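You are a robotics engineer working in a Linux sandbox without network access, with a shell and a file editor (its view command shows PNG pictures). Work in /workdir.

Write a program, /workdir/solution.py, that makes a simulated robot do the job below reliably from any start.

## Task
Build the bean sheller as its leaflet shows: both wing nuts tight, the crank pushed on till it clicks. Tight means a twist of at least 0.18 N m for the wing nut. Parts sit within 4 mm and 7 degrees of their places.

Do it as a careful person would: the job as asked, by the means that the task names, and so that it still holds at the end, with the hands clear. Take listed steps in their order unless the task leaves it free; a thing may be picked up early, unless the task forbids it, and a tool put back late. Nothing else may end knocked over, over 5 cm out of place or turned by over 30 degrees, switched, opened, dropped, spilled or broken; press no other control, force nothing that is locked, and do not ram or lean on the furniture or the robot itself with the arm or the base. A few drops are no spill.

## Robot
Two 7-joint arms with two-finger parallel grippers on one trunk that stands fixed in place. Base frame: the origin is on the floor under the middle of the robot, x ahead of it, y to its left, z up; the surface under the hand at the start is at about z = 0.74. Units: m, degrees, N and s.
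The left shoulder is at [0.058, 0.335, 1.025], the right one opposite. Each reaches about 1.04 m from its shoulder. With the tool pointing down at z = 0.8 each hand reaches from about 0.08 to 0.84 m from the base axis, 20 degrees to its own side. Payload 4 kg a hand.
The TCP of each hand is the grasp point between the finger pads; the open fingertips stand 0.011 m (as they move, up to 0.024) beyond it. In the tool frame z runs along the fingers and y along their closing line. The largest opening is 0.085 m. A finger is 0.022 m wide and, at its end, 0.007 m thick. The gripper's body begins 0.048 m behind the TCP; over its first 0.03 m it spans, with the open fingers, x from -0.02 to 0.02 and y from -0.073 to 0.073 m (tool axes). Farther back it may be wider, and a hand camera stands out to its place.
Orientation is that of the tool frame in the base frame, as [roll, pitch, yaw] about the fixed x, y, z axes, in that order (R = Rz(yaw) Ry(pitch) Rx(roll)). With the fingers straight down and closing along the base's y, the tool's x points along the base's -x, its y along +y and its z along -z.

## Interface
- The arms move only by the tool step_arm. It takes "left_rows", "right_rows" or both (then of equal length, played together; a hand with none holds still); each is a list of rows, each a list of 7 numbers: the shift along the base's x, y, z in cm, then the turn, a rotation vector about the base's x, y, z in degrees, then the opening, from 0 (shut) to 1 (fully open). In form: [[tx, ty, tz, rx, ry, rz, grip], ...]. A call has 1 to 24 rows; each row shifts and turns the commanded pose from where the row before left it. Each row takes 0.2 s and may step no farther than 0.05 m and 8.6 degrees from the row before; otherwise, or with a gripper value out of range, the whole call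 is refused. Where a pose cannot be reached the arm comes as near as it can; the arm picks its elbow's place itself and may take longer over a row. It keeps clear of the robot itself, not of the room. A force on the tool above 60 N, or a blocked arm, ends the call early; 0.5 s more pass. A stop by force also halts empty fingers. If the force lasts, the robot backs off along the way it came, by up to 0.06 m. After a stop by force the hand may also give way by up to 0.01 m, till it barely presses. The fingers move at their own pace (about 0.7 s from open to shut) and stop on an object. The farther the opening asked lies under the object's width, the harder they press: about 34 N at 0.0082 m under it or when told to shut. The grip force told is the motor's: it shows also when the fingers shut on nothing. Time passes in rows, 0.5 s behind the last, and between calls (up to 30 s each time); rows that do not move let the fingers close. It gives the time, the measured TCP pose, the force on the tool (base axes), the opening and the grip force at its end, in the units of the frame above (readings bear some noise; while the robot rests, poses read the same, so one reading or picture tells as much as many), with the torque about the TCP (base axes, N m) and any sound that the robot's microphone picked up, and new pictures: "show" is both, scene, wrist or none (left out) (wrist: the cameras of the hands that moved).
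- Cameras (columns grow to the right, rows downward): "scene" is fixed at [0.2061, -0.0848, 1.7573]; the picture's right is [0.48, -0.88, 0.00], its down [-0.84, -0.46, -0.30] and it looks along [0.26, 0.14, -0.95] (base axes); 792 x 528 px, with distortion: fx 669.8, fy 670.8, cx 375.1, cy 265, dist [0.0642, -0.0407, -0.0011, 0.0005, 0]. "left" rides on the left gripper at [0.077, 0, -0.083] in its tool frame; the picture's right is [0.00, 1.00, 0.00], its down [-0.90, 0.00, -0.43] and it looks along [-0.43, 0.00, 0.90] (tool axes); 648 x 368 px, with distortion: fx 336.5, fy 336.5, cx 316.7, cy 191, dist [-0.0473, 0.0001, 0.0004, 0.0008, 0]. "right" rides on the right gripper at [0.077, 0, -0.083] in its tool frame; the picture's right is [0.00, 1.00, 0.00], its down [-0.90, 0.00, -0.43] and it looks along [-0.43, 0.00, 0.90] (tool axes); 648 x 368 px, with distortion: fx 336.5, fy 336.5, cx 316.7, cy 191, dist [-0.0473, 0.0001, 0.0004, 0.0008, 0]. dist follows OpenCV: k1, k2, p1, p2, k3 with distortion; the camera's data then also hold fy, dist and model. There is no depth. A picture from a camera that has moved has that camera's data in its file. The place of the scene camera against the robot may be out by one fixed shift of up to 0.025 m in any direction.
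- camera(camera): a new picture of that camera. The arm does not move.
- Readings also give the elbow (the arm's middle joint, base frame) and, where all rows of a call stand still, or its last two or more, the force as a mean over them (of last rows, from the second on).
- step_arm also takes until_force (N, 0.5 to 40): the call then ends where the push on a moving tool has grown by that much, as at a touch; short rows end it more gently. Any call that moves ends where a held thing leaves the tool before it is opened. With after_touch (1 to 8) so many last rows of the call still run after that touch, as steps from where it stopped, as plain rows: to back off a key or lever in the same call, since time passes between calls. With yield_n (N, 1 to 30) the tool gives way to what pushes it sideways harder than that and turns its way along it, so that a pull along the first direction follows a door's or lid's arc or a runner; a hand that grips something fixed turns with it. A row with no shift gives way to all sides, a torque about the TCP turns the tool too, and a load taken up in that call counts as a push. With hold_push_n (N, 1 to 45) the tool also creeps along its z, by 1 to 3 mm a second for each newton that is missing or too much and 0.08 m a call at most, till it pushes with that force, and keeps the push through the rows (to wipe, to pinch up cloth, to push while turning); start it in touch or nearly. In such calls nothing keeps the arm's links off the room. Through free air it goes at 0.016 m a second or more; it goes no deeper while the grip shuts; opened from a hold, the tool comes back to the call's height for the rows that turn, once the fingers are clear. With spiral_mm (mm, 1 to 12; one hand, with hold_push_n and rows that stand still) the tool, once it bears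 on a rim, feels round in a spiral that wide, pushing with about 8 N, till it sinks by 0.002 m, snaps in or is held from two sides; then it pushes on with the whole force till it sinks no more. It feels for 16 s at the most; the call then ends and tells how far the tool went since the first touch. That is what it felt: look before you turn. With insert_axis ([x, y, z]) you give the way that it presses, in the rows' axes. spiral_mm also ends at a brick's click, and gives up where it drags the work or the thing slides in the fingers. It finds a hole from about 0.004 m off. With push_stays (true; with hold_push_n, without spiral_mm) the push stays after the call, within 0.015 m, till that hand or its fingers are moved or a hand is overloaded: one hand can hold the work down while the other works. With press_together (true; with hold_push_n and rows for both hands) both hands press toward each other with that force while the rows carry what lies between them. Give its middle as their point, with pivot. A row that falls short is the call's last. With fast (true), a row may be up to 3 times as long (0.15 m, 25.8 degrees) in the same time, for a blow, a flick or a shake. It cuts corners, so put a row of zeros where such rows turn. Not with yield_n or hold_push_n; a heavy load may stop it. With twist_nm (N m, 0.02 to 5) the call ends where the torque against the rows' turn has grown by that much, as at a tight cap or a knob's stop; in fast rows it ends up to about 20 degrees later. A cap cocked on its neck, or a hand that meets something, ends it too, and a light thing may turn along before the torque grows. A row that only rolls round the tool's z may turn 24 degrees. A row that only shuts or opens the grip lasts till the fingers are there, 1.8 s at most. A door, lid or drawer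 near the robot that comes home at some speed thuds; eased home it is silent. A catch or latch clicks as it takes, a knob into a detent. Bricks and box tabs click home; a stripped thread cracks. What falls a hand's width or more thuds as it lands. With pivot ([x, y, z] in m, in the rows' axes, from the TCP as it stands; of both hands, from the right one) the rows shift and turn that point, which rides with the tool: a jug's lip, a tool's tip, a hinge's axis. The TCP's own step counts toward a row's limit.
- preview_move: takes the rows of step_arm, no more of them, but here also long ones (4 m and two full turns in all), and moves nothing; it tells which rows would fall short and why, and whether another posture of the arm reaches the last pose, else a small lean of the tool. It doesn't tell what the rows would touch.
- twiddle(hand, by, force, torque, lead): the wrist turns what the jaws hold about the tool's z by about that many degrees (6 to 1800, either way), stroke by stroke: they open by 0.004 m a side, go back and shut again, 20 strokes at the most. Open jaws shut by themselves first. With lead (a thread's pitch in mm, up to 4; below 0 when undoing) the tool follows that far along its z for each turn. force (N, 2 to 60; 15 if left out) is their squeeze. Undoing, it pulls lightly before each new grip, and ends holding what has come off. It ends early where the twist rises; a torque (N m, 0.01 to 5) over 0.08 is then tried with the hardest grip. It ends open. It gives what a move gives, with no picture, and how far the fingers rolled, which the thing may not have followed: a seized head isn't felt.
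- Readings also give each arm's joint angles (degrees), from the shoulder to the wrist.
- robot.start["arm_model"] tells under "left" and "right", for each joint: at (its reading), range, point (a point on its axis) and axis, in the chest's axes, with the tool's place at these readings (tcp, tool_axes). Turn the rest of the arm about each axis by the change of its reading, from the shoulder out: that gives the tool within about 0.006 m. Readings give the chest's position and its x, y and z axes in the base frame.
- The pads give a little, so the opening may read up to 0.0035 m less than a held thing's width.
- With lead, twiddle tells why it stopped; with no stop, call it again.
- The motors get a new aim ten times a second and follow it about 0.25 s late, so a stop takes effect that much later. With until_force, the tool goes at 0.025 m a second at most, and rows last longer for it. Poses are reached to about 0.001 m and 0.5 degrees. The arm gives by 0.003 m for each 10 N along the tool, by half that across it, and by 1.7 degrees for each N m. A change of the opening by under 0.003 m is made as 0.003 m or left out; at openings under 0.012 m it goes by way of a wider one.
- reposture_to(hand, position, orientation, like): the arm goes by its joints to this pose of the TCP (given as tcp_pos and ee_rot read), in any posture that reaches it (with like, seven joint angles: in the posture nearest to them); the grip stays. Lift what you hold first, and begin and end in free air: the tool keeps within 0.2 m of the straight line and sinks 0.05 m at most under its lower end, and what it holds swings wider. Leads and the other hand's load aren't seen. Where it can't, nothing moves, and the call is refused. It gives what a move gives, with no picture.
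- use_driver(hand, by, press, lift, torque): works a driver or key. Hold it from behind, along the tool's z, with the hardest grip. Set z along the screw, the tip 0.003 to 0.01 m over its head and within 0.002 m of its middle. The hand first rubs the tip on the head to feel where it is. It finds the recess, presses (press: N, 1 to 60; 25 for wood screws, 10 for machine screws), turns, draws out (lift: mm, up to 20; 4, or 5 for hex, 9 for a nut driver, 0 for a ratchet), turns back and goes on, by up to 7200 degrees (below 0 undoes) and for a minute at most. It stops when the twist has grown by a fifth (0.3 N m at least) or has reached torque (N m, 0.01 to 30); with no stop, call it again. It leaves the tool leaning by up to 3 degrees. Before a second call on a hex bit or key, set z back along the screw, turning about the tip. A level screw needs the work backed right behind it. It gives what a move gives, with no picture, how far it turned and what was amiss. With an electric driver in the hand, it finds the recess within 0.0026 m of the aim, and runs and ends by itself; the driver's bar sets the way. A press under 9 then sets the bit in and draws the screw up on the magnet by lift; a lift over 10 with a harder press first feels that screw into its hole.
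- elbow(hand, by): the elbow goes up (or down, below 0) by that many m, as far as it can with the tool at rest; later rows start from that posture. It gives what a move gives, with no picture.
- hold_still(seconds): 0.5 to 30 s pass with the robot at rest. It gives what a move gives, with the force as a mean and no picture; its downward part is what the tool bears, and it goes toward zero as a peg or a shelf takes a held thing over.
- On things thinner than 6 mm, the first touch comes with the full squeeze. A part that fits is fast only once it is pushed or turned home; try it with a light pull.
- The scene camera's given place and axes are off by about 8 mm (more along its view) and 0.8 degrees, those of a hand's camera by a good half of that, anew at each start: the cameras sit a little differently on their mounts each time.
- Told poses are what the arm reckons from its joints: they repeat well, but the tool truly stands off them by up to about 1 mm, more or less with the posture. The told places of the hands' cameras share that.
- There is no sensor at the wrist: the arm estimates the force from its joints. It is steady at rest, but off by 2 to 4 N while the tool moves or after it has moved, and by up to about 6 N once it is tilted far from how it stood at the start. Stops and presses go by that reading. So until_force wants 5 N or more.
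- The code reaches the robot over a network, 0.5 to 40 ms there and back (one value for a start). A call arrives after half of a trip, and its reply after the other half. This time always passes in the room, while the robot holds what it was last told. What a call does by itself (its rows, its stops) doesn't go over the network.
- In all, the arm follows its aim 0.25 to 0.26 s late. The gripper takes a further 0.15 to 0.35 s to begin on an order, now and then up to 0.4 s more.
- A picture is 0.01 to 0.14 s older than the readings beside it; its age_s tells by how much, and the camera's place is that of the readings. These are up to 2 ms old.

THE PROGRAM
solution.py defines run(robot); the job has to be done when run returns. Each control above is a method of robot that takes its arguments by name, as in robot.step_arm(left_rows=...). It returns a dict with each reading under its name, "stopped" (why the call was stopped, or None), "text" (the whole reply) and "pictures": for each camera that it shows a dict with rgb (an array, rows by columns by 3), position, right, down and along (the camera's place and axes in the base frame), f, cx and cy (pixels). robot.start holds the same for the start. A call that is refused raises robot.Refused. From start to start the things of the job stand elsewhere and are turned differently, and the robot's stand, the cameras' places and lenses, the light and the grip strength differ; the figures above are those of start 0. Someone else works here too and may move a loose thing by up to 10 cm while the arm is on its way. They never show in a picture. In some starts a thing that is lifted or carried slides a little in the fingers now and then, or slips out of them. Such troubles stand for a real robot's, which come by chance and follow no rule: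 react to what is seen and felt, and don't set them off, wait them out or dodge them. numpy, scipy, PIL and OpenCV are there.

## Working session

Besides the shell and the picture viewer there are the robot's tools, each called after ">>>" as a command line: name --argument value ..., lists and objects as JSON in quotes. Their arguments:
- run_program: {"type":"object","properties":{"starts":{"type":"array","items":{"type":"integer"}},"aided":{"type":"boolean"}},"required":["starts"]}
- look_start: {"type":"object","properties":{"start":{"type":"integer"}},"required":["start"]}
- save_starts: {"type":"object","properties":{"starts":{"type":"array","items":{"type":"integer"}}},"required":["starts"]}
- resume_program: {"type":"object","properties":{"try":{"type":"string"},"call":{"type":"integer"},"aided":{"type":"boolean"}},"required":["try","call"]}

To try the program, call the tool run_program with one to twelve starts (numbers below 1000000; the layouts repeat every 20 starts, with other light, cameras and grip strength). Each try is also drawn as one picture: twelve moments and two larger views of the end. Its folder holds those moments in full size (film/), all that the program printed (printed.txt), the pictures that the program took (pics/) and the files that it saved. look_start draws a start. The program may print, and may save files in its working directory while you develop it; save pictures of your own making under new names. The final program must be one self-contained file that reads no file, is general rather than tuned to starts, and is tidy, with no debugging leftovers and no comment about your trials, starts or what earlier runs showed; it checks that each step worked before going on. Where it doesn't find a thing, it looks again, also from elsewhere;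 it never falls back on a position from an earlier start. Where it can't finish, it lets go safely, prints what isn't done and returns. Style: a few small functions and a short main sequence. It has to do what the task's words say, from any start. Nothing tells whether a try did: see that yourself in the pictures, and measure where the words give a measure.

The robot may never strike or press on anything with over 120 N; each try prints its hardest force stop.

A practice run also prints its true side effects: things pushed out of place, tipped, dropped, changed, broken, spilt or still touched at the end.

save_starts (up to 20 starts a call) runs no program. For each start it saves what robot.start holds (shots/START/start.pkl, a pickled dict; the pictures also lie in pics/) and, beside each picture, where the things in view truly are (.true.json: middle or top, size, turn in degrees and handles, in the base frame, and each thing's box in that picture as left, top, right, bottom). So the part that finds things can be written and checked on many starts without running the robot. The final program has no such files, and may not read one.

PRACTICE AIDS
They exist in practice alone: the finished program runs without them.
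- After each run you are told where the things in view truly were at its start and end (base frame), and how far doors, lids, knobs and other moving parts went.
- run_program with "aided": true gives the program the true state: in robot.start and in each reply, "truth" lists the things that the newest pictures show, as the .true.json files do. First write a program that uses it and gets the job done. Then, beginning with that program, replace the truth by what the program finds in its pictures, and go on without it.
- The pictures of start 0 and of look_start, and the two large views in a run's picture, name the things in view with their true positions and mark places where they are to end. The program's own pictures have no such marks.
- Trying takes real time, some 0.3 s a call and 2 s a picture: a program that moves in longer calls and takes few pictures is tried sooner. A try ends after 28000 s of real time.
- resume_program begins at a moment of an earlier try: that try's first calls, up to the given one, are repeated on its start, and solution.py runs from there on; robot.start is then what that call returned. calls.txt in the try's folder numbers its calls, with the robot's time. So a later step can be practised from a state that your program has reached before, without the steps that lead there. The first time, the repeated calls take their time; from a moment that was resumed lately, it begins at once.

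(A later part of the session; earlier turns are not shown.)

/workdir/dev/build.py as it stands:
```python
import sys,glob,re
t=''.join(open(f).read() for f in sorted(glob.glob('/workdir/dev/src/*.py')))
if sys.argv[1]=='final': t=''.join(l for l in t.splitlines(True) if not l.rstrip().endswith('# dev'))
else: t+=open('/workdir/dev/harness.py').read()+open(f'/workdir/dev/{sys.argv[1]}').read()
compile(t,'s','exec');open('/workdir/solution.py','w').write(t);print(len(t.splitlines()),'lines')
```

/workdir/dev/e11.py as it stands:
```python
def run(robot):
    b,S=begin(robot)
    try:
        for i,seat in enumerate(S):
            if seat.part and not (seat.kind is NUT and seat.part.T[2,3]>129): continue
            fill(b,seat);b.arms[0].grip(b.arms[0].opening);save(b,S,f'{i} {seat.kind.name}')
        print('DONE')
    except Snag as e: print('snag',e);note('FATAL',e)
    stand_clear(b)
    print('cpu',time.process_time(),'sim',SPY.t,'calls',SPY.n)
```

```bash
cd /workdir/dev; sleep 200; tail -1 dry11.txt; grep sim dry11.txt; grep -E "SNAG|FAIL|LIMIT|Error" dry11.txt; ls dry*.txt; for f in dry*.txt; do echo $f $(grep -c ROUGH $f) $(grep -c spot $f) $(grep -c sim $f); done
```

```text
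done
_start6 sim 558 cpu 32 swings 83 max [ 50.  61.  46. 117. 114. 113. 151.]
start20 sim 547 cpu 30 swings 78 max [ 76.  70.  58. 131. 111. 111. 151.]
start21 sim 700 cpu 80 swings 85 max [ 79.  71.  57. 125.  77. 111. 154.]
start22 sim 594 cpu 66 swings 97 max [ 77.  67.  35. 126. 115. 105. 151.]
start23 sim 653 cpu 99 swings 92 max [ 74.  60.  35. 143. 111. 108. 153.]
start24 sim 589 cpu 70 swings 81 max [ 81.  65.  47. 132.  41. 113. 152.]
start25 sim 618 cpu 37 swings 86 max [ 75.  49. 123. 139. 155. 110. 160.]
start27 sim 622 cpu 68 swings 83 max [ 90.  67. 113. 131. 157. 112. 151.]
start28 sim 629 cpu 99 swings 84 max [ 85.  55. 113. 130. 160. 111. 153.]
start29 sim 708 cpu 116 swings 105 max [ 77.  64. 123. 126. 162. 111. 154.]
start30 sim 590 cpu 104 swings 92 max [ 74.  67.  35. 125. 112. 113. 151.]
start31 sim 687 cpu 107 swings 104 max [ 73.  60.  33. 139. 122. 113. 151.]
start32 sim 660 cpu 64 swings 94 max [ 81.  62.  53. 132. 128.  98. 151.]
start33 sim 651 cpu 70 swings 83 max [ 76.  65.  35. 123. 112. 113. 151.]
start34 sim 775 cpu 202 swings 91 max [ 76.  56.  35. 137.  88. 114. 152.]
start35 sim 610 cpu 81 swings 79 max [ 63.  61.  45. 138. 105.  97. 158.]
start36 sim 565 cpu 54 swings 77 max [ 76.  59.  35. 125. 101. 105. 151.]
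start37 sim 567 cpu 38 swings 78 max [ 62.  66.  46. 138. 105. 106. 158.]
start38 sim 575 cpu 31 swings 75 max [ 58.  45.  45. 138. 105.  91. 158.]
start39 sim 687 cpu 46 swings 80 max [ 76.  47.  43. 128.  42. 114. 159.]
  wing nut      l cost 30.0 (2.2 1.0) w 35.3 open 51.3 51.3 lean 45 43 tip [-0. -0.  8.] spot [-160.   90.] 3.5s SNAG no clear way for the left hand
dry.txt
dry11.txt
dry.txt 5 91 20
dry11.txt 6 90 20
```

```bash
cd /workdir/dev; awk '/sim/{s=$1} /wing nut/{print s,$0}' dry11.txt | awk '{ if ($6>14) print }' | cut -c1-200; echo; awk '/sim/{s=$1} /wing nut/{print s,$0}' dry.txt | awk '{ if ($6>14) print }' | cut -c1-200
```

```text
start21   wing nut      r cost 15.5 (2.2 2.5) w 35.3 open 51.3 51.3 lean 0 0 tip [ 0. -6. 16.] spot [-153.   -7.] 10.5s 
start21   wing nut      r cost 29.7 (1.8 1.3) w 19 open 35 35 lean 7 15 tip [5. 3. 9.] spot [-167.  -83.] 6.8s 
start22   wing nut      r cost 15.3 (2.2 1.9) w 35.3 open 51.3 51.3 lean 0 0 tip [ 0. -5. 16.] spot [-167.  -83.] 4.0s 
start23   wing nut      r cost 17.1 (2.2 2.6) w 35.3 open 51.3 51.3 lean 0 0 tip [-0. -6. 16.] spot [-167.  -83.] 4.3s 
start24   wing nut      r cost 19.8 (2.2 2.3) w 35.3 open 51.3 51.3 lean 0 0 tip [-0. -6. 16.] spot [-153.   -7.] 4.2s 
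start25   wing nut      r cost 16.0 (2.2 2.0) w 35.3 open 51.3 51.3 lean 0 0 tip [ 0. -5. 16.] spot [-167.  -83.] 4.7s 
start27   wing nut      r cost 17.8 (2.2 1.9) w 35.3 open 51.3 51.3 lean 0 0 tip [ 0. -5. 16.] spot [-167.   83.] 5.8s 
start28   wing nut      l cost 29.0 (2.2 1.3) w 35.3 open 51.3 51.3 lean 45 45 tip [-0.  0.  8.] spot [-160.    0.] 1.4s 
start29   wing nut      r cost 15.5 (2.2 1.8) w 35.3 open 51.3 51.3 lean 0 0 tip [-0. -5. 16.] spot [-150.   -0.] 8.5s 
start29   wing nut      r cost 16.1 (2.2 1.9) w 35.3 open 51.3 51.3 lean 0 0 tip [-0. -5. 16.] spot [-150.   -0.] 4.5s 
start31   wing nut      r cost 15.7 (2.2 1.8) w 35.3 open 51.3 51.3 lean 0 1 tip [ 0. -5. 16.] spot [-153.  -97.] 11.0s 
start31   ROUGH wing nut r cost 2.7 room (np.float32(0.95617485), np.float64(47.32276852735686)) w 31.3 lean 0 z [ 0. -0. -1.] tip [-10.   1.   4.] to [-160.    0.   -4.] up [0.5 0.8 0.4] 8.5s 
start31   wing nut      l cost 17.3 (2.2 0.3) w 35.3 open 51.3 51.3 lean 45 24 tip [-1. -2.  7.] spot [-160.    0.] 1.5s 
start32   wing nut      l cost 18.0 (2.2 1.3) w 35.3 open 51.3 51.3 lean 45 45 tip [ 0. -0.  8.] spot [-160.    0.] 2.4s 
start32   wing nut      r cost 16.3 (2.2 2.2) w 35.3 open 51.3 51.3 lean 0 0 tip [-0. -6. 16.] spot [-153.    7.] 3.8s 
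start33   wing nut      l cost 15.7 (2.2 2.1) w 35.3 open 51.3 51.3 lean 0 0 tip [-0. -5. 16.] spot [-150.   -0.] 5.5s 
start34   wing nut      l cost 17.7 (2.2 2.1) w 35.3 open 51.3 51.3 lean 0 1 tip [-0. -5. 16.] spot [-167.   83.] 10.8s 
start34   ROUGH wing nut r cost 4.2 room (np.float32(1.7216625), np.float64(36.124830750830064)) w 20.1 lean 0 z [-0.  0. -1.] tip [-5. -4.  9.] to [-160.    0.   -6.] up [0.4 0.9 0. ] 8.1s 
start34   wing nut      l cost 30.0 (2.2 1.0) w 35.3 open 51.3 51.3 lean 45 43 tip [-0. -0.  8.] spot [-160.   90.] 3.5s SNAG no clear way for the left hand
start35   wing nut      l cost 15.4 (2.2 1.8) w 35.3 open 51.3 51.3 lean 0 0 tip [ 0. -5. 16.] spot [-167.  -83.] 8.8s 
start35   wing nut      r cost 16.1 (2.2 1.9) w 35.3 open 51.3 51.3 lean 0 0 tip [-0. -5. 16.] spot [-167.  -83.] 4.5s 
start36   wing nut      l cost 14.8 (2.2 1.9) w 35.3 open 51.3 51.3 lean 0 0 tip [ 0. -5. 16.] spot [-153.    7.] 4.2s 
start37   wing nut      l cost 16.6 (2.2 1.8) w 35.3 open 51.3 51.3 lean 0 0 tip [ 0. -5. 16.] spot [-167.  -83.] 4.5s 
start38   wing nut      r cost 16.3 (2.2 1.7) w 35.3 open 51.3 51.3 lean 0 0 tip [-0. -5. 16.] spot [-167.  -83.] 4.3s 
start39   wing nut      r cost 17.0 (2.2 2.2) w 35.3 open 51.3 51.3 lean 0 0 tip [ 0. -5. 16.] spot [-167.   83.] 10.1s 
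start39   wing nut      r cost 18.8 (2.2 2.3) w 35.3 open 51.3 51.3 lean 0 0 tip [-0. -6. 16.] spot [-167.   83.] 4.4s 

start21   wing nut      r cost 15.0 (2.2 2.5) w 35.3 open 51.3 51.3 lean 0 0 tip [ 0. -6. 16.] spot [-168.   -7.] 12.0s 
start21   wing nut      r cost 29.4 (1.8 1.3) w 19 open 35 35 lean 7 15 tip [5. 3. 9.] spot [-182.  -83.] 8.7s 
start22   wing nut      r cost 15.3 (2.2 1.9) w 35.3 open 51.3 51.3 lean 0 0 tip [ 0. -5. 16.] spot [-182.  -83.] 4.7s 
start23   wing nut      r cost 17.0 (2.2 2.6) w 35.3 open 51.3 51.3 lean 0 0 tip [-0. -6. 16.] spot [-165.   -0.] 5.7s 
start24   wing nut      r cost 18.9 (2.2 2.3) w 35.3 open 51.3 51.3 lean 0 0 tip [-0. -6. 16.] spot [-165.   -0.] 5.6s 
start25   wing nut      r cost 16.4 (2.2 2.0) w 35.3 open 51.3 51.3 lean 0 0 tip [ 0. -5. 16.] spot [-168.  -97.] 5.5s 
start27   wing nut      r cost 16.5 (2.2 1.9) w 35.3 open 51.3 51.3 lean 0 0 tip [ 0. -5. 16.] spot [-165.   -0.] 5.7s 
start28   wing nut      l cost 27.3 (2.2 1.3) w 35.3 open 51.3 51.3 lean 45 45 tip [-0.  0.  8.] spot [-175.    0.] 1.6s 
start29   wing nut      l cost 15.6 (2.2 1.8) w 35.3 open 51.3 51.3 lean 0 0 tip [-0. -5. 16.] spot [-168.    7.] 9.1s 
start29   wing nut      l cost 16.4 (2.2 1.9) w 35.3 open 51.3 51.3 lean 0 0 tip [-0. -5. 16.] spot [-165.   -0.] 4.8s 
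start31   wing nut      r cost 15.7 (2.2 1.8) w 35.3 open 51.3 51.3 lean 0 1 tip [ 0. -5. 16.] spot [-168.  -97.] 11.0s 
start31   ROUGH wing nut r cost 2.7 room (np.float32(0.95617485), np.float64(47.32276852735686)) w 31.3 lean 0 z [ 0. -0. -1.] tip [-10.   1.   4.] to [-175.    0.   -4.] up [0.5 0.8 0.4] 8.0s 
start31   wing nut      l cost 16.4 (2.2 0.3) w 35.3 open 51.3 51.3 lean 45 24 tip [-1. -2.  7.] spot [-175.    0.] 1.0s 
start32   wing nut      l cost 18.0 (2.2 1.3) w 35.3 open 51.3 51.3 lean 45 45 tip [ 0. -0.  8.] spot [-175.    0.] 2.3s 
start32   wing nut      r cost 15.7 (2.2 2.2) w 35.3 open 51.3 51.3 lean 0 0 tip [-0. -6. 16.] spot [-168.    7.] 4.3s 
start33   wing nut      l cost 15.7 (2.2 2.1) w 35.3 open 51.3 51.3 lean 0 0 tip [-0. -5. 16.] spot [-165.   -0.] 5.7s 
start34   wing nut      l cost 16.7 (2.2 2.1) w 35.3 open 51.3 51.3 lean 0 1 tip [-0. -5. 16.] spot [-165.   -0.] 12.1s 
start34   wing nut      r cost 30.8 (2.8 0.7) w 19 open 35 35 lean 7 7 tip [1. 3. 9.] spot [-166.   -4.] 7.7s 
start35   wing nut      l cost 15.2 (2.2 1.8) w 35.3 open 51.3 51.3 lean 0 0 tip [ 0. -5. 16.] spot [-165.   -0.] 11.1s 
start35   wing nut      r cost 16.1 (2.2 1.9) w 35.3 open 51.3 51.3 lean 0 0 tip [-0. -5. 16.] spot [-165.   -0.] 5.5s 
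start36   wing nut      l cost 14.8 (2.2 1.9) w 35.3 open 51.3 51.3 lean 0 0 tip [ 0. -5. 16.] spot [-168.    7.] 5.0s 
start37   wing nut      l cost 16.5 (2.2 1.8) w 35.3 open 51.3 51.3 lean 0 0 tip [ 0. -5. 16.] spot [-165.   -0.] 5.7s 
start38   wing nut      r cost 16.3 (2.2 1.7) w 35.3 open 51.3 51.3 lean 0 0 tip [-0. -5. 16.] spot [-165.   -0.] 6.0s SNAG no clear way for the right hand
start39   wing nut      r cost 15.7 (2.2 2.2) w 35.3 open 51.3 51.3 lean 0 0 tip [ 0. -5. 16.] spot [-165.   -0.] 10.4s 
start39   wing nut      r cost 17.1 (2.2 2.3) w 35.3 open 51.3 51.3 lean 0 0 tip [-0. -6. 16.] spot [-165.   -0.] 5.7s 
```

```bash
cd /workdir/dev; python3 build.py e11.py
```

```text
2072 lines
```

>>> run_program --starts '[100,103,108,114,115,118]' --aided false

```text
start 100: the program ran to its end; ended at 2975 s after 1342 calls; force stops 0; side effects: none; picture: runs/031_start100/film.png
truly, at the start (base frame, m): side frame middle [0.573, 0.23, 0.811], turned -90.0 degrees; brass bearing middle [0.556, -0.162, 0.76], turned -20.0 degrees; white bearing middle [0.56, -0.098, 0.767], turned 118.0 degrees; black bearing middle [0.589, -0.282, 0.764], turned 165.0 degrees; red buffer middle [0.639, -0.23, 0.748], turned 11.0 degrees; side frame middle [0.573, 0.29, 0.811], turned -90.0 degrees; brass bearing middle [0.642, -0.298, 0.755], turned -112.0 degrees; white bearing middle [0.526, -0.205, 0.767], turned -90.0 degrees; black bearing middle [0.57, -0.234, 0.764], turned 97.0 degrees; red buffer middle [0.671, -0.242, 0.748], turned 93.0 degrees; black roller middle [0.477, 0.347, 0.772], turned 0.0 degrees; white roller middle [0.407, 0.336, 0.772], turned 0.0 degrees; feed chute middle [0.666, 0.436, 0.774], turned -21.0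 degrees; gear guard middle [0.672, 0.34, 0.795], turned 163.0 degrees; top plate middle [0.333, 0.335, 0.765], turned -90.0 degrees; pod pan middle [0.318, 0.035, 0.765], turned -22.0 degrees
truly, at the end (base frame, m): side frame middle [0.506, -0.022, 0.825], turned 90.0 degrees; brass bearing middle [0.506, 0.103, 0.814], turned -90.0 degrees; white bearing middle [0.506, -0.022, 0.837], turned -90.0 degrees; black bearing middle [0.505, 0.102, 0.865], turned 90.0 degrees; red buffer middle [0.507, -0.022, 0.875], turned 9.0 degrees; side frame middle [0.506, 0.103, 0.825], turned -90.0 degrees; brass bearing middle [0.506, -0.022, 0.814], turned 90.0 degrees; white bearing middle [0.505, 0.102, 0.837], turned -90.0 degrees; black bearing middle [0.506, -0.022, 0.865], turned 90.0 degrees; red buffer middle [0.505, 0.103, 0.876], turned -173.0 degrees; black roller middle [0.506, 0.053, 0.822], turned 1.0 degrees; white roller middle [0.506, 0.04, 0.853], turned 0.0 degrees; feed chute middle [0.456, 0.04, 0.8], turned -90.0 degrees; gear guard middle [0.504, 0.142, 0.821], turned -90.0 degrees; top plate middle [0.504, 0.04, 0.888], turned 90.0 degrees; pod pan middle [0.572, 0.039, 0.779], turned 90.0 degrees
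DONE
cpu 261.273699599 sim 2974.6 calls 1342

start 103: the program ran to its end; ended at 4022 s after 1677 calls; force stops 0; side effects: none; picture: runs/031_start103/film.png
truly, at the start (base frame, m): side frame middle [0.623, 0.13, 0.811], turned -90.0 degrees; brass bearing middle [0.616, -0.211, 0.76], turned 86.0 degrees; white bearing middle [0.724, -0.423, 0.755], turned -71.0 degrees; black bearing middle [0.643, -0.4, 0.764], turned -141.0 degrees; red buffer middle [0.577, -0.302, 0.76], turned 131.0 degrees; side frame middle [0.623, 0.19, 0.811], turned -90.0 degrees; brass bearing middle [0.713, -0.37, 0.748], turned -144.0 degrees; white bearing middle [0.702, -0.281, 0.754], turned -54.0 degrees; black bearing middle [0.583, -0.251, 0.764], turned 80.0 degrees; red buffer middle [0.573, -0.411, 0.76], turned -54.0 degrees; black roller middle [0.527, 0.247, 0.772], turned 0.0 degrees; white roller middle [0.457, 0.236, 0.772], turned 0.0 degrees; gear guard middle [0.761, 0.252, 0.753], turned -3.0 degrees; top plate middle [0.383, 0.235, 0.765], turned -90.0 degrees; pod pan middle [0.401, 0.066, 0.765], turned 84.0 degrees; wing nut middle [0.428, -0.166, 0.759], turned 105.0 degrees
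truly, at the end (base frame, m): side frame middle [0.555, -0.124, 0.825], turned -90.0 degrees; brass bearing middle [0.555, -0.123, 0.814], turned -90.0 degrees; black bearing middle [0.555, -0.124, 0.865], turned 90.0 degrees; red buffer middle [0.555, -0.124, 0.875], turned -89.0 degrees; side frame middle [0.555, 0.002, 0.825], turned -90.0 degrees; white bearing middle [0.555, -0.125, 0.837], turned -90.0 degrees; black bearing middle [0.555, 0.001, 0.865], turned 90.0 degrees; red buffer middle [0.556, 0.002, 0.876], turned 4.0 degrees; black roller middle [0.555, -0.049, 0.822], turned 0.0 degrees; white roller middle [0.555, -0.061, 0.853], turned 0.0 degrees; feed chute middle [0.506, -0.061, 0.8], turned -90.0 degrees; gear guard middle [0.555, 0.04, 0.821], turned -90.0 degrees; top plate middle [0.555, -0.062, 0.888], turned -90.0 degrees; pod pan middle [0.619, -0.061, 0.779], turned -90.0 degrees; wing nut middle [0.534, -0.123, 0.902], turned -45.0 degrees; wing nut middle [0.574, 0.001, 0.902], turned 0.0 degrees
DONE
cpu 567.106747463 sim 4021.9 calls 1677

start 108: the program ran to its end; ended at 3022 s after 1309 calls; force stops 0; side effects: none; picture: runs/031_start108/film.png
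truly, at the start (base frame, m): side frame middle [0.573, 0.08, 0.811], turned -90.0 degrees; brass bearing middle [0.544, -0.253, 0.76], turned 6.0 degrees; white bearing middle [0.657, -0.338, 0.755], turned -59.0 degrees; black bearing middle [0.588, -0.415, 0.764], turned -90.0 degrees; red buffer middle [0.623, -0.478, 0.76], turned 127.0 degrees; side frame middle [0.573, 0.14, 0.811], turned -90.0 degrees; brass bearing middle [0.555, -0.36, 0.76], turned -115.0 degrees; white bearing middle [0.663, -0.421, 0.754], turned 56.0 degrees; black bearing middle [0.602, -0.274, 0.764], turned -61.0 degrees; red buffer middle [0.526, -0.475, 0.76], turned -90.0 degrees; black roller middle [0.477, 0.197, 0.772], turned 0.0 degrees; white roller middle [0.407, 0.186, 0.772], turned 0.0 degrees; feed chute middle [0.645, 0.24, 0.774], turned -150.0 degrees; gear guard middle [0.561, 0.18, 0.807], turned 81.0 degrees; top plate middle [0.333, 0.185, 0.765], turned -90.0 degrees; pod pan middle [0.346, -0.191, 0.765], turned -17.0 degrees
truly, at the end (base frame, m): side frame middle [0.505, -0.173, 0.825], turned 90.0 degrees; brass bearing middle [0.504, -0.174, 0.814], turned 90.0 degrees; white bearing middle [0.504, -0.047, 0.837], turned 90.0 degrees; black bearing middle [0.504, -0.047, 0.865], turned -90.0 degrees; side frame middle [0.503, -0.048, 0.825], turned 90.0 degrees; brass bearing middle [0.504, -0.047, 0.814], turned -90.0 degrees; white bearing middle [0.505, -0.173, 0.837], turned -90.0 degrees; black bearing middle [0.505, -0.174, 0.865], turned 91.0 degrees; red buffer middle [0.506, -0.174, 0.875], turned 145.0 degrees; black roller middle [0.504, -0.099, 0.822], turned 0.0 degrees; white roller middle [0.505, -0.109, 0.853], turned 0.0 degrees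; feed chute middle [0.456, -0.111, 0.8], turned -90.0 degrees; gear guard middle [0.505, -0.01, 0.821], turned -90.0 degrees; top plate middle [0.504, -0.112, 0.888], turned 90.0 degrees; pod pan middle [0.571, -0.111, 0.779], turned -90.0 degrees; wing nut middle [0.484, -0.173, 0.902], turned 125.0 degrees
DONE
cpu 385.633964667 sim 3022.2 calls 1309

start 114: the program ran to its end; ended at 4070 s after 1643 calls; force stops 0; side effects: none; picture: runs/031_start114/film.png
truly, at the start (base frame, m): side frame middle [0.523, 0.13, 0.811], turned -90.0 degrees; brass bearing middle [0.54, -0.277, 0.76], turned -143.0 degrees; white bearing middle [0.6, -0.404, 0.754], turned -72.0 degrees; black bearing middle [0.538, -0.365, 0.764], turned -90.0 degrees; red buffer middle [0.6, -0.312, 0.748], turned -21.0 degrees; side frame middle [0.523, 0.19, 0.811], turned -90.0 degrees; brass bearing middle [0.596, -0.346, 0.752], turned -85.0 degrees; white bearing middle [0.468, -0.227, 0.767], turned -2.0 degrees; black bearing middle [0.492, -0.356, 0.764], turned 28.0 degrees; red buffer middle [0.476, -0.313, 0.76], turned -11.0 degrees; black roller middle [0.428, 0.247, 0.772], turned 0.0 degrees; white roller middle [0.358, 0.236, 0.772], turned 0.0 degrees; feed chute middle [0.527, 0.335, 0.786], turned -90.0 degrees; gear guard middle [0.662, 0.323, 0.753], turned -109.0 degrees; top plate middle [0.283, 0.235, 0.765], turned -90.0 degrees; pod pan middle [0.286, -0.045, 0.765], turned -90.0 degrees
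truly, at the end (base frame, m): side frame middle [0.455, 0.001, 0.825], turned -90.0 degrees; brass bearing middle [0.455, 0.002, 0.814], turned 90.0 degrees; white bearing middle [0.454, -0.123, 0.837], turned -90.0 degrees; side frame middle [0.454, -0.124, 0.825], turned 90.0 degrees; brass bearing middle [0.454, -0.124, 0.814], turned -91.0 degrees; white bearing middle [0.455, 0.001, 0.837], turned 90.0 degrees; black bearing middle [0.454, -0.125, 0.865], turned -90.0 degrees; black roller middle [0.454, -0.049, 0.822], turned 0.0 degrees; white roller middle [0.455, -0.059, 0.853], turned 0.0 degrees; feed chute middle [0.406, -0.062, 0.8], turned -90.0 degrees; gear guard middle [0.455, 0.039, 0.821], turned -90.0 degrees; top plate middle [0.455, -0.062, 0.888], turned 90.0 degrees; pod pan middle [0.521, -0.062, 0.779], turned -90.0 degrees; wing nut middle [0.474, 0.001, 0.902], turned 141.0 degrees; wing nut middle [0.434, -0.123, 0.902], turned -34.0 degrees; sheller crank middle [0.455, -0.176, 0.828], turned 0.0 degrees
DONE
cpu 609.385014296 sim 4070.1 calls 1643

start 115: the program ran to its end; ended at 2848 s after 1258 calls; force stops 0; side effects: none; picture: runs/031_start115/film.png
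truly, at the start (base frame, m): side frame middle [0.523, 0.23, 0.811], turned -90.0 degrees; brass bearing middle [0.527, -0.274, 0.76], turned -1.0 degrees; white bearing middle [0.597, -0.219, 0.755], turned -116.0 degrees; black bearing middle [0.587, -0.294, 0.761], turned 46.0 degrees; red buffer middle [0.538, -0.325, 0.76], turned -90.0 degrees; side frame middle [0.523, 0.29, 0.811], turned -90.0 degrees; brass bearing middle [0.527, -0.225, 0.76], turned 2.0 degrees; white bearing middle [0.484, -0.23, 0.767], turned -104.0 degrees; black bearing middle [0.513, -0.099, 0.764], turned 75.0 degrees; red buffer middle [0.476, -0.325, 0.76], turned -90.0 degrees; black roller middle [0.428, 0.347, 0.772], turned 0.0 degrees; white roller middle [0.358, 0.336, 0.772], turned 0.0 degrees; feed chute middle [0.549, 0.399, 0.786], turned -176.0 degrees; gear guard middle [0.618, 0.351, 0.795], turned 157.0 degrees; top plate middle [0.283, 0.335, 0.765], turned -90.0 degrees; pod pan middle [0.289, 0.161, 0.765], turned -123.0 degrees
truly, at the end (base frame, m): side frame middle [0.454, 0.101, 0.825], turned -90.0 degrees; brass bearing middle [0.454, 0.102, 0.814], turned -90.0 degrees; white bearing middle [0.454, -0.024, 0.837], turned 90.0 degrees; black bearing middle [0.454, -0.025, 0.865], turned 90.0 degrees; red buffer middle [0.455, 0.101, 0.876], turned 92.0 degrees; side frame middle [0.454, -0.024, 0.825], turned -90.0 degrees; brass bearing middle [0.454, -0.024, 0.814], turned -90.0 degrees; white bearing middle [0.454, 0.1, 0.837], turned -90.0 degrees; black bearing middle [0.454, 0.101, 0.865], turned 90.0 degrees; red buffer middle [0.454, -0.024, 0.876], turned 150.0 degrees; black roller middle [0.454, 0.05, 0.822], turned 0.0 degrees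; white roller middle [0.454, 0.038, 0.853], turned 0.0 degrees; feed chute middle [0.405, 0.039, 0.8], turned -90.0 degrees; gear guard middle [0.454, 0.14, 0.821], turned -90.0 degrees; top plate middle [0.455, 0.039, 0.888], turned -90.0 degrees; pod pan middle [0.521, 0.038, 0.779], turned -90.0 degrees
DONE
cpu 337.817801121 sim 2848.4 calls 1258

start 118: the program ran to its end; ended at 3208 s after 1377 calls; force stops 0; side effects: none; picture: runs/031_start118/film.png
truly, at the start (base frame, m): side frame middle [0.523, 0.23, 0.811], turned -90.0 degrees; brass bearing middle [0.528, -0.114, 0.76], turned 12.0 degrees; white bearing middle [0.613, -0.314, 0.755], turned 11.0 degrees; black bearing middle [0.599, -0.187, 0.752], turned 3.0 degrees; red buffer middle [0.538, -0.223, 0.76], turned -41.0 degrees; side frame middle [0.523, 0.29, 0.811], turned -90.0 degrees; brass bearing middle [0.56, -0.302, 0.76], turned 96.0 degrees; white bearing middle [0.476, -0.205, 0.767], turned -90.0 degrees; black bearing middle [0.512, -0.286, 0.764], turned 14.0 degrees; red buffer middle [0.476, -0.325, 0.76], turned -90.0 degrees; black roller middle [0.427, 0.347, 0.772], turned 0.0 degrees; white roller middle [0.357, 0.336, 0.772], turned 0.0 degrees; feed chute middle [0.611, 0.392, 0.774], turned 120.0 degrees; gear guard middle [0.602, 0.314, 0.795], turned -119.0 degrees; top plate middle [0.283, 0.335, 0.765], turned -90.0 degrees; pod pan middle [0.316, -0.002, 0.765], turned 121.0 degrees
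truly, at the end (base frame, m): side frame middle [0.455, 0.101, 0.825], turned -90.0 degrees; brass bearing middle [0.455, -0.024, 0.814], turned 89.0 degrees; white bearing middle [0.455, -0.024, 0.837], turned 90.0 degrees; black bearing middle [0.454, -0.024, 0.865], turned 90.0 degrees; red buffer middle [0.454, -0.024, 0.875], turned 0.0 degrees; side frame middle [0.455, -0.023, 0.825], turned -90.0 degrees; brass bearing middle [0.455, 0.102, 0.814], turned 90.0 degrees; white bearing middle [0.455, 0.101, 0.837], turned 90.0 degrees; black bearing middle [0.455, 0.101, 0.865], turned 90.0 degrees; red buffer middle [0.455, 0.101, 0.875], turned -180.0 degrees; black roller middle [0.455, 0.05, 0.822], turned 0.0 degrees; white roller middle [0.455, 0.041, 0.853], turned 0.0 degrees; feed chute middle [0.406, 0.039, 0.8], turned -90.0 degrees; gear guard middle [0.454, 0.141, 0.821], turned -90.0 degrees; top plate middle [0.454, 0.039, 0.888], turned -90.0 degrees; pod pan middle [0.52, 0.038, 0.779], turned -90.0 degrees
DONE
cpu 346.489166748 sim 3208.0 calls 1377
```

```bash
cd /workdir/runs; for d in 031_*; do echo "== $d"; grep -E "SNAG|FATAL|gone|spiral|tap " $d/log.txt | cut -c1-170; grep -E "stopped True|push .* True" $d/log.txt | cut -c1-170; python3 - <<E
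import re
n=[int(l.split()[0]) for l in open('$d/texts.txt') if l.split()[0].isdigit()]
print('refused', [b-1 for a,b in zip(n,n[1:]) if b-a>1])
E
grep -ohE "heard[^/|]*" $d/texts.txt | sort | uniq -c; done
```

```text
== 031_start100
[73 281s] spiral [-0.18 -0.14 57.82 -0.11 -0.54  0.05] [ 0.4  0.7 -2.4]
[76 305s] spiral [ 1.14 -0.29 -2.98 -0.82 -0.13 -1.75] [-11.1   -3.47   9.21]
[111 367s] spiral [-0.34  1.73 43.96 -0.14 -0.48 -0.09] [ 1.3  1.8 -2.9]
[432 1050s] SNAG the black bearing is not between the fingers
[450 1134s] gone black bearing
[552 1351s] SNAG stopped (right hand): the held thing left the tool; the commanded pose is now the measured one
[624 1544s] SNAG the red buffer is not between the fingers
[671 1698s] spiral [-0.83  3.36 -2.88  0.48  0.48 -0.7 ] [-6.   -0.19  7.5 ]
[799 1962s] spiral [-1.07  0.33 -1.7  -0.94  0.02  0.26] [ 1.2  0.5 -0. ]
[837 2062s] SNAG it found no way there; nothing moved
[1241 2821s] tap [0 0 0] [ 0.97 -0.17 11.33 -0.08 -0.39 -0.  ] [ 0.5  1.3 -0.6]
[1247 2827s] tap [0 1 0] [ 0.12  0.97 11.44  0.32 -0.09 -0.  ] [ 0.3  0.6 -0.4]
[1253 2834s] tap [ 0 -1  0] [ 0.12 -1.71 11.32 -0.48  0.02 -0.  ] [ 0.9  0.7 -0.1]
[1259 2840s] tap [1 0 0] [ 1.    0.   11.43  0.12 -0.19 -0.  ] [-0.5  1.3 -0.2]
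[1265 2847s] tap [-1  0  0] [-1.1  -0.09  7.63  0.12 -0.19 -0.  ] [ 0.   1.  -0.8]
[1307 2932s] spiral [ 0.   -2.08 -2.19 -0.5  -0.13 -0.9 ] [ 1.59 -3.7   0.9 ]
[1010 2396s] stopped True 46.47 [ 19.63  62.07 162.97  71.64 165.01   0.42] 
[1197 2730s] stopped True 45.61 [ -19.65  -62.42  162.83 -165.83   69.95   -0.16] 
[1316 2940s] push 31 True [ 1.57 -0.36 -4.13 -2.2  -0.34 -0.89] [ -4.97 -28.89   4.6 ] [-7.56 10.33 31.8 ]
refused [834]
      1 heard: snap [0.4739, -0.0598, 0.8502] [-4.9, -28.9, 4.6] [0.45, -0.1, -0.26] 0.0068 39.0
      1 heard: thud 
== 031_start103
[75 312s] spiral [ 0.49 -0.64 43.85 -0.23 -0.09  0.28] [-1.4  0.9 -1.8]
[308 855s] SNAG it found no way there; nothing moved
[344 942s] SNAG it found no way there; nothing moved
[378 1019s] SNAG it found no way there; nothing moved
[424 1151s] SNAG it found no way there; nothing moved
[472 1282s] SNAG it found no way there; nothing moved
[517 1398s] SNAG it found no way there; nothing moved
[568 1525s] SNAG it found no way there; nothing moved
[621 1648s] spiral [ 0.18  0.6  -0.6  -0.74  0.88 -0.05] [-1.1 -0.2  4.5]
[789 1990s] spiral [-1.93  2.68 -1.7  -0.39 -0.14 -0.09] [-9.07 -6.05 11.8 ]
[822 2049s] SNAG stopped (right hand): the held thing left the tool; the commanded pose is now the measured one
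[997 2474s] spiral [ 0.54  0.33 -1.66 -1.33 -0.17  0.57] [ 0.1 -1.2  0.4]
[1107 2736s] spiral [ 0.21  0.07 -1.92 -0.85 -0.17 -1.08] [-0.2 -1.6  1.3]
[1249 3015s] SNAG the wing nut is not between the fingers
[1266 3087s] gone wing nut
[1533 3712s] SNAG it found no way there; nothing moved
[1564 3783s] SNAG it found no way there; nothing moved
[1648 3980s] spiral [ 1.7  -3.1  -2.48 -0.41 -0.37 -0.03] [ 1.1   0.11 -0.3 ]
[1229 2961s] stopped True 6.73 [ 20.51  62.07 162.91 179.32 -11.44   0.46] 
[1482 3557s] stopped True 45.56 [ -19.98  -62.24  162.68 -165.56   70.61   -0.01] 
[1653 3985s] push 19 True [ 1.41 -1.36 -3.43 -1.32  0.04 -0.73] [ -2.21 -16.11   1.7 ] [-9.21 11.5  31.6 ]
refused [307, 343, 377, 381, 422, 427, 471, 475, 516, 520, 567, 1532, 1563]
      1 heard: snap [0.5213, -0.162, 0.8517] [-2.3, -16.1, 1.7] [-0.35, -0.14, -0.38] 0.0065 32.7
== 031_start108
[310 843s] SNAG it found no way there; nothing moved
[433 1160s] gone wing nut
[541 1425s] spiral [ 2.13 -0.12 -1.75  0.15  0.01 -1.36] [-2.21 -6.1  11.1 ]
[586 1495s] spiral [ 0.23  1.78 -3.6   0.49  0.25 -0.17] [-2.1  0.   2.6]
[771 1932s] SNAG it found no way there; nothing moved
[810 2035s] SNAG it found no way there; nothing moved
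[977 2336s] stopped True 52.58 [ 19.5   62.7  163.03  80.33 160.8    0.14] 
[1176 2713s] stopped True 60.57 [-20.19 -61.84 163.12  90.9  155.28  -0.08] 
[1288 2991s] push 16 True [ 0.27 -1.86  0.25 -0.24  0.17 -1.18] [-2.81 -9.6   1.5 ] [-5.48 16.01 31.7 ]
refused [309, 770, 807]
      1 heard: snap [0.5046, -0.2113, 0.8933] [-2.8, -9.6, 1.5] [-0.22, -0.38, 0.05] 0.0065 34.3
== 031_start114
[109 355s] spiral [-0.68  0.81 -2.88 -0.28  0.5   1.5 ] [-1.2  0.8  8. ]
[208 650s] SNAG the brass bearing has left the fingers
[226 718s] gone wing nut
[378 1108s] SNAG stopped (right hand): the held thing left the tool; the commanded pose is now the measured one
[623 1628s] spiral [ 0.54 -0.46 -1.73  0.86  0.65 -1.75] [ 0.6 -0.3  0.9]
[752 1870s] spiral [-1.36  0.28 -1.24 -1.43  0.34  0.21] [ 1.1  1.5 -0.1]
[850 2127s] SNAG the wing nut has left the fingers
[1043 2534s] SNAG the wing nut is not between the fingers
[1059 2591s] gone wing nut
[1076 2650s] SNAG the wing nut is not between the fingers
[1092 2698s] gone wing nut
[1106 2753s] SNAG the wing nut is not between the fingers
[1123 2809s] gone wing nut
[1139 2862s] SNAG there is no room to put the wing nut down
[1178 3003s] SNAG the wing nut has left the fingers
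[1243 3181s] SNAG the wing nut has left the fingers
[1024 2496s] stopped True 40.75 [ 20.46  61.64 162.56  61.65 169.01  -0.91] 
[1455 3607s] stopped True 34.48 [ -20.29  -62.03  163.15 -171.74   52.88   -0.6 ] 
[1621 4028s] push 16 True [ 0.67 -1.79 -0.05 -0.62 -0.32 -1.09] [  0.73 -14.     2.1 ] [-9.11 14.58 32.31]
refused []
      1 heard: snap [0.4521, -0.1611, 0.8924] [0.7, -14.0, 2.1] [-0.03, -0.12, 0.08] 0.0064 33.7
      1 heard: thud 
== 031_start115
[76 304s] spiral [-1.23  0.84 -3.21 -0.15  0.38  0.98] [ 0.5  0.8 11.1]
[109 370s] spiral [-0.75  0.02 57.58 -0.    0.03 -0.01] [0.9 0.5 0.6]
[504 1240s] spiral [ 1.94  3.21  1.02 -0.03  1.25 -0.01] [-5.49  3.11  9.6 ]
[620 1462s] SNAG the feed chute is not between the fingers
[637 1509s] gone feed chute
[802 1967s] spiral [ 0.46  0.45 -1.74 -0.5  -0.98 -0.17] [ 1.1 -0.4  1.7]
[984 2309s] SNAG it found no way there; nothing moved
[931 2201s] stopped True 9.09 [ 19.37  61.81 161.98  13.61 179.38   0.17] 
[1151 2643s] stopped True 49.37 [ -20.35  -61.73  162.73 -163.39   75.3    -0.42] 
[1234 2815s] push 25 True [ 0.83 -1.09 -2.11 -1.68 -0.19 -0.89] [ -4.97 -21.19   4.29] [-8.52  9.39 34.  ]
refused [983]
      1 heard: snap [0.4219, -0.0616, 0.8498] [-4.9, -21.2, 4.3] [0.25, 0.17, 0.04] 0.0067 32.2
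== 031_start118
[509 1172s] SNAG stopped (right hand): the held thing left the tool; the commanded pose is now the measured one
[525 1250s] gone wing nut
[678 1570s] spiral [-0.42 -1.48 -2.83 -1.32  0.42  0.49] [-2.8  0.6  2.6]
[720 1687s] SNAG stopped (right hand): the held thing left the tool; the commanded pose is now the measured one
[760 1857s] SNAG the wing nut has left the fingers
[798 1952s] SNAG it found no way there; nothing moved
[834 2044s] SNAG stopped (right hand): the held thing left the tool; the commanded pose is now the measured one
[1038 2492s] SNAG the wing nut has left the fingers
[1130 2770s] spiral [-0.43 -0.11 -0.57 -0.03 -0.1   0.23] [-0.5  1.  -0.9]
[1307 3079s] tap [0 0 0] [ 0.09  0.48  8.42 -0.    0.06 -0.01] [-2.1 -1.1  0.6]
[1013 2447s] stopped True 55.49 [  19.99   62.09  162.73  -83.88 -159.01    0.16] 
[1261 2992s] stopped True 37.19 [-20.18 -61.72 162.85  58.32 170.22   0.  ] 
[1354 3176s] push 22 True [ 0.08 -1.92 -1.68 -1.94 -0.34 -0.57] [ -3.54 -16.29  -4.11] [-11.99   8.92  32.9 ]
refused [797]
      1 heard: snap [0.4211, -0.0622, 0.8499] [-3.5, -16.3, -4.1] [-0.06, -1.08, -0.38] 0.0064 43.3
      3 heard: thud 
```

View /workdir/runs/031_start100/film.png

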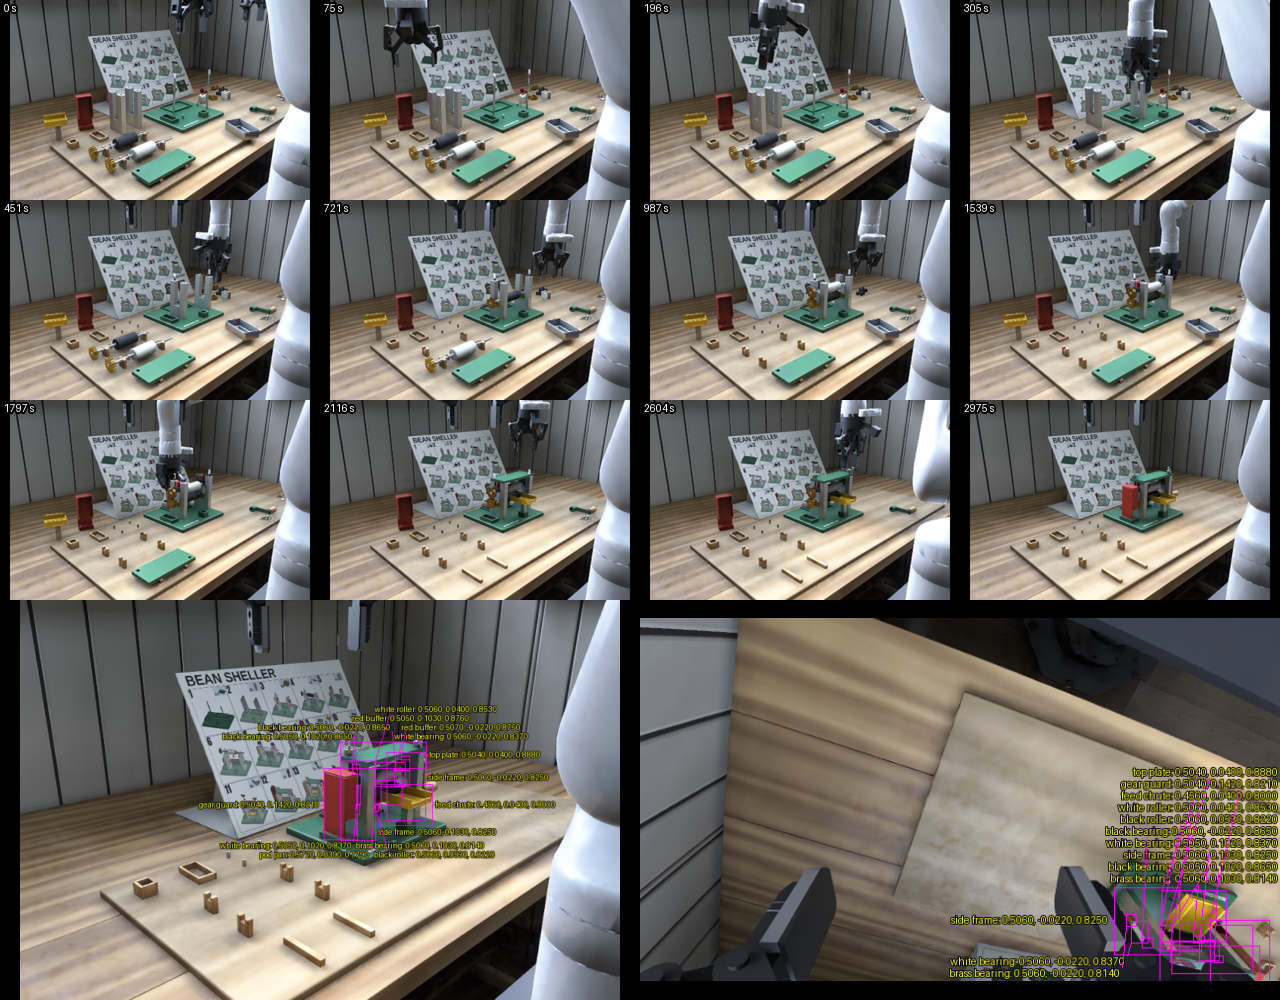

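```bash
cd /workdir/runs; for d in 031_*; do echo "== $d"; grep -B3 "found no way" $d/log.txt | grep -E " move |found no way" | cut -c1-220; done
```

```text
== 031_start100
[837 2062s] SNAG it found no way there; nothing moved
== 031_start103
[308 855s] SNAG it found no way there; nothing moved
[344 942s] SNAG it found no way there; nothing moved
[378 1019s] SNAG it found no way there; nothing moved
[424 1151s] SNAG it found no way there; nothing moved
[472 1282s] SNAG it found no way there; nothing moved
[517 1398s] SNAG it found no way there; nothing moved
[568 1525s] SNAG it found no way there; nothing moved
[1533 3712s] SNAG it found no way there; nothing moved
[1564 3783s] SNAG it found no way there; nothing moved
== 031_start108
[310 843s] SNAG it found no way there; nothing moved
[771 1932s] SNAG it found no way there; nothing moved
[810 2035s] SNAG it found no way there; nothing moved
== 031_start114
== 031_start115
[984 2309s] SNAG it found no way there; nothing moved
== 031_start118
[798 1952s] SNAG it found no way there; nothing moved
```

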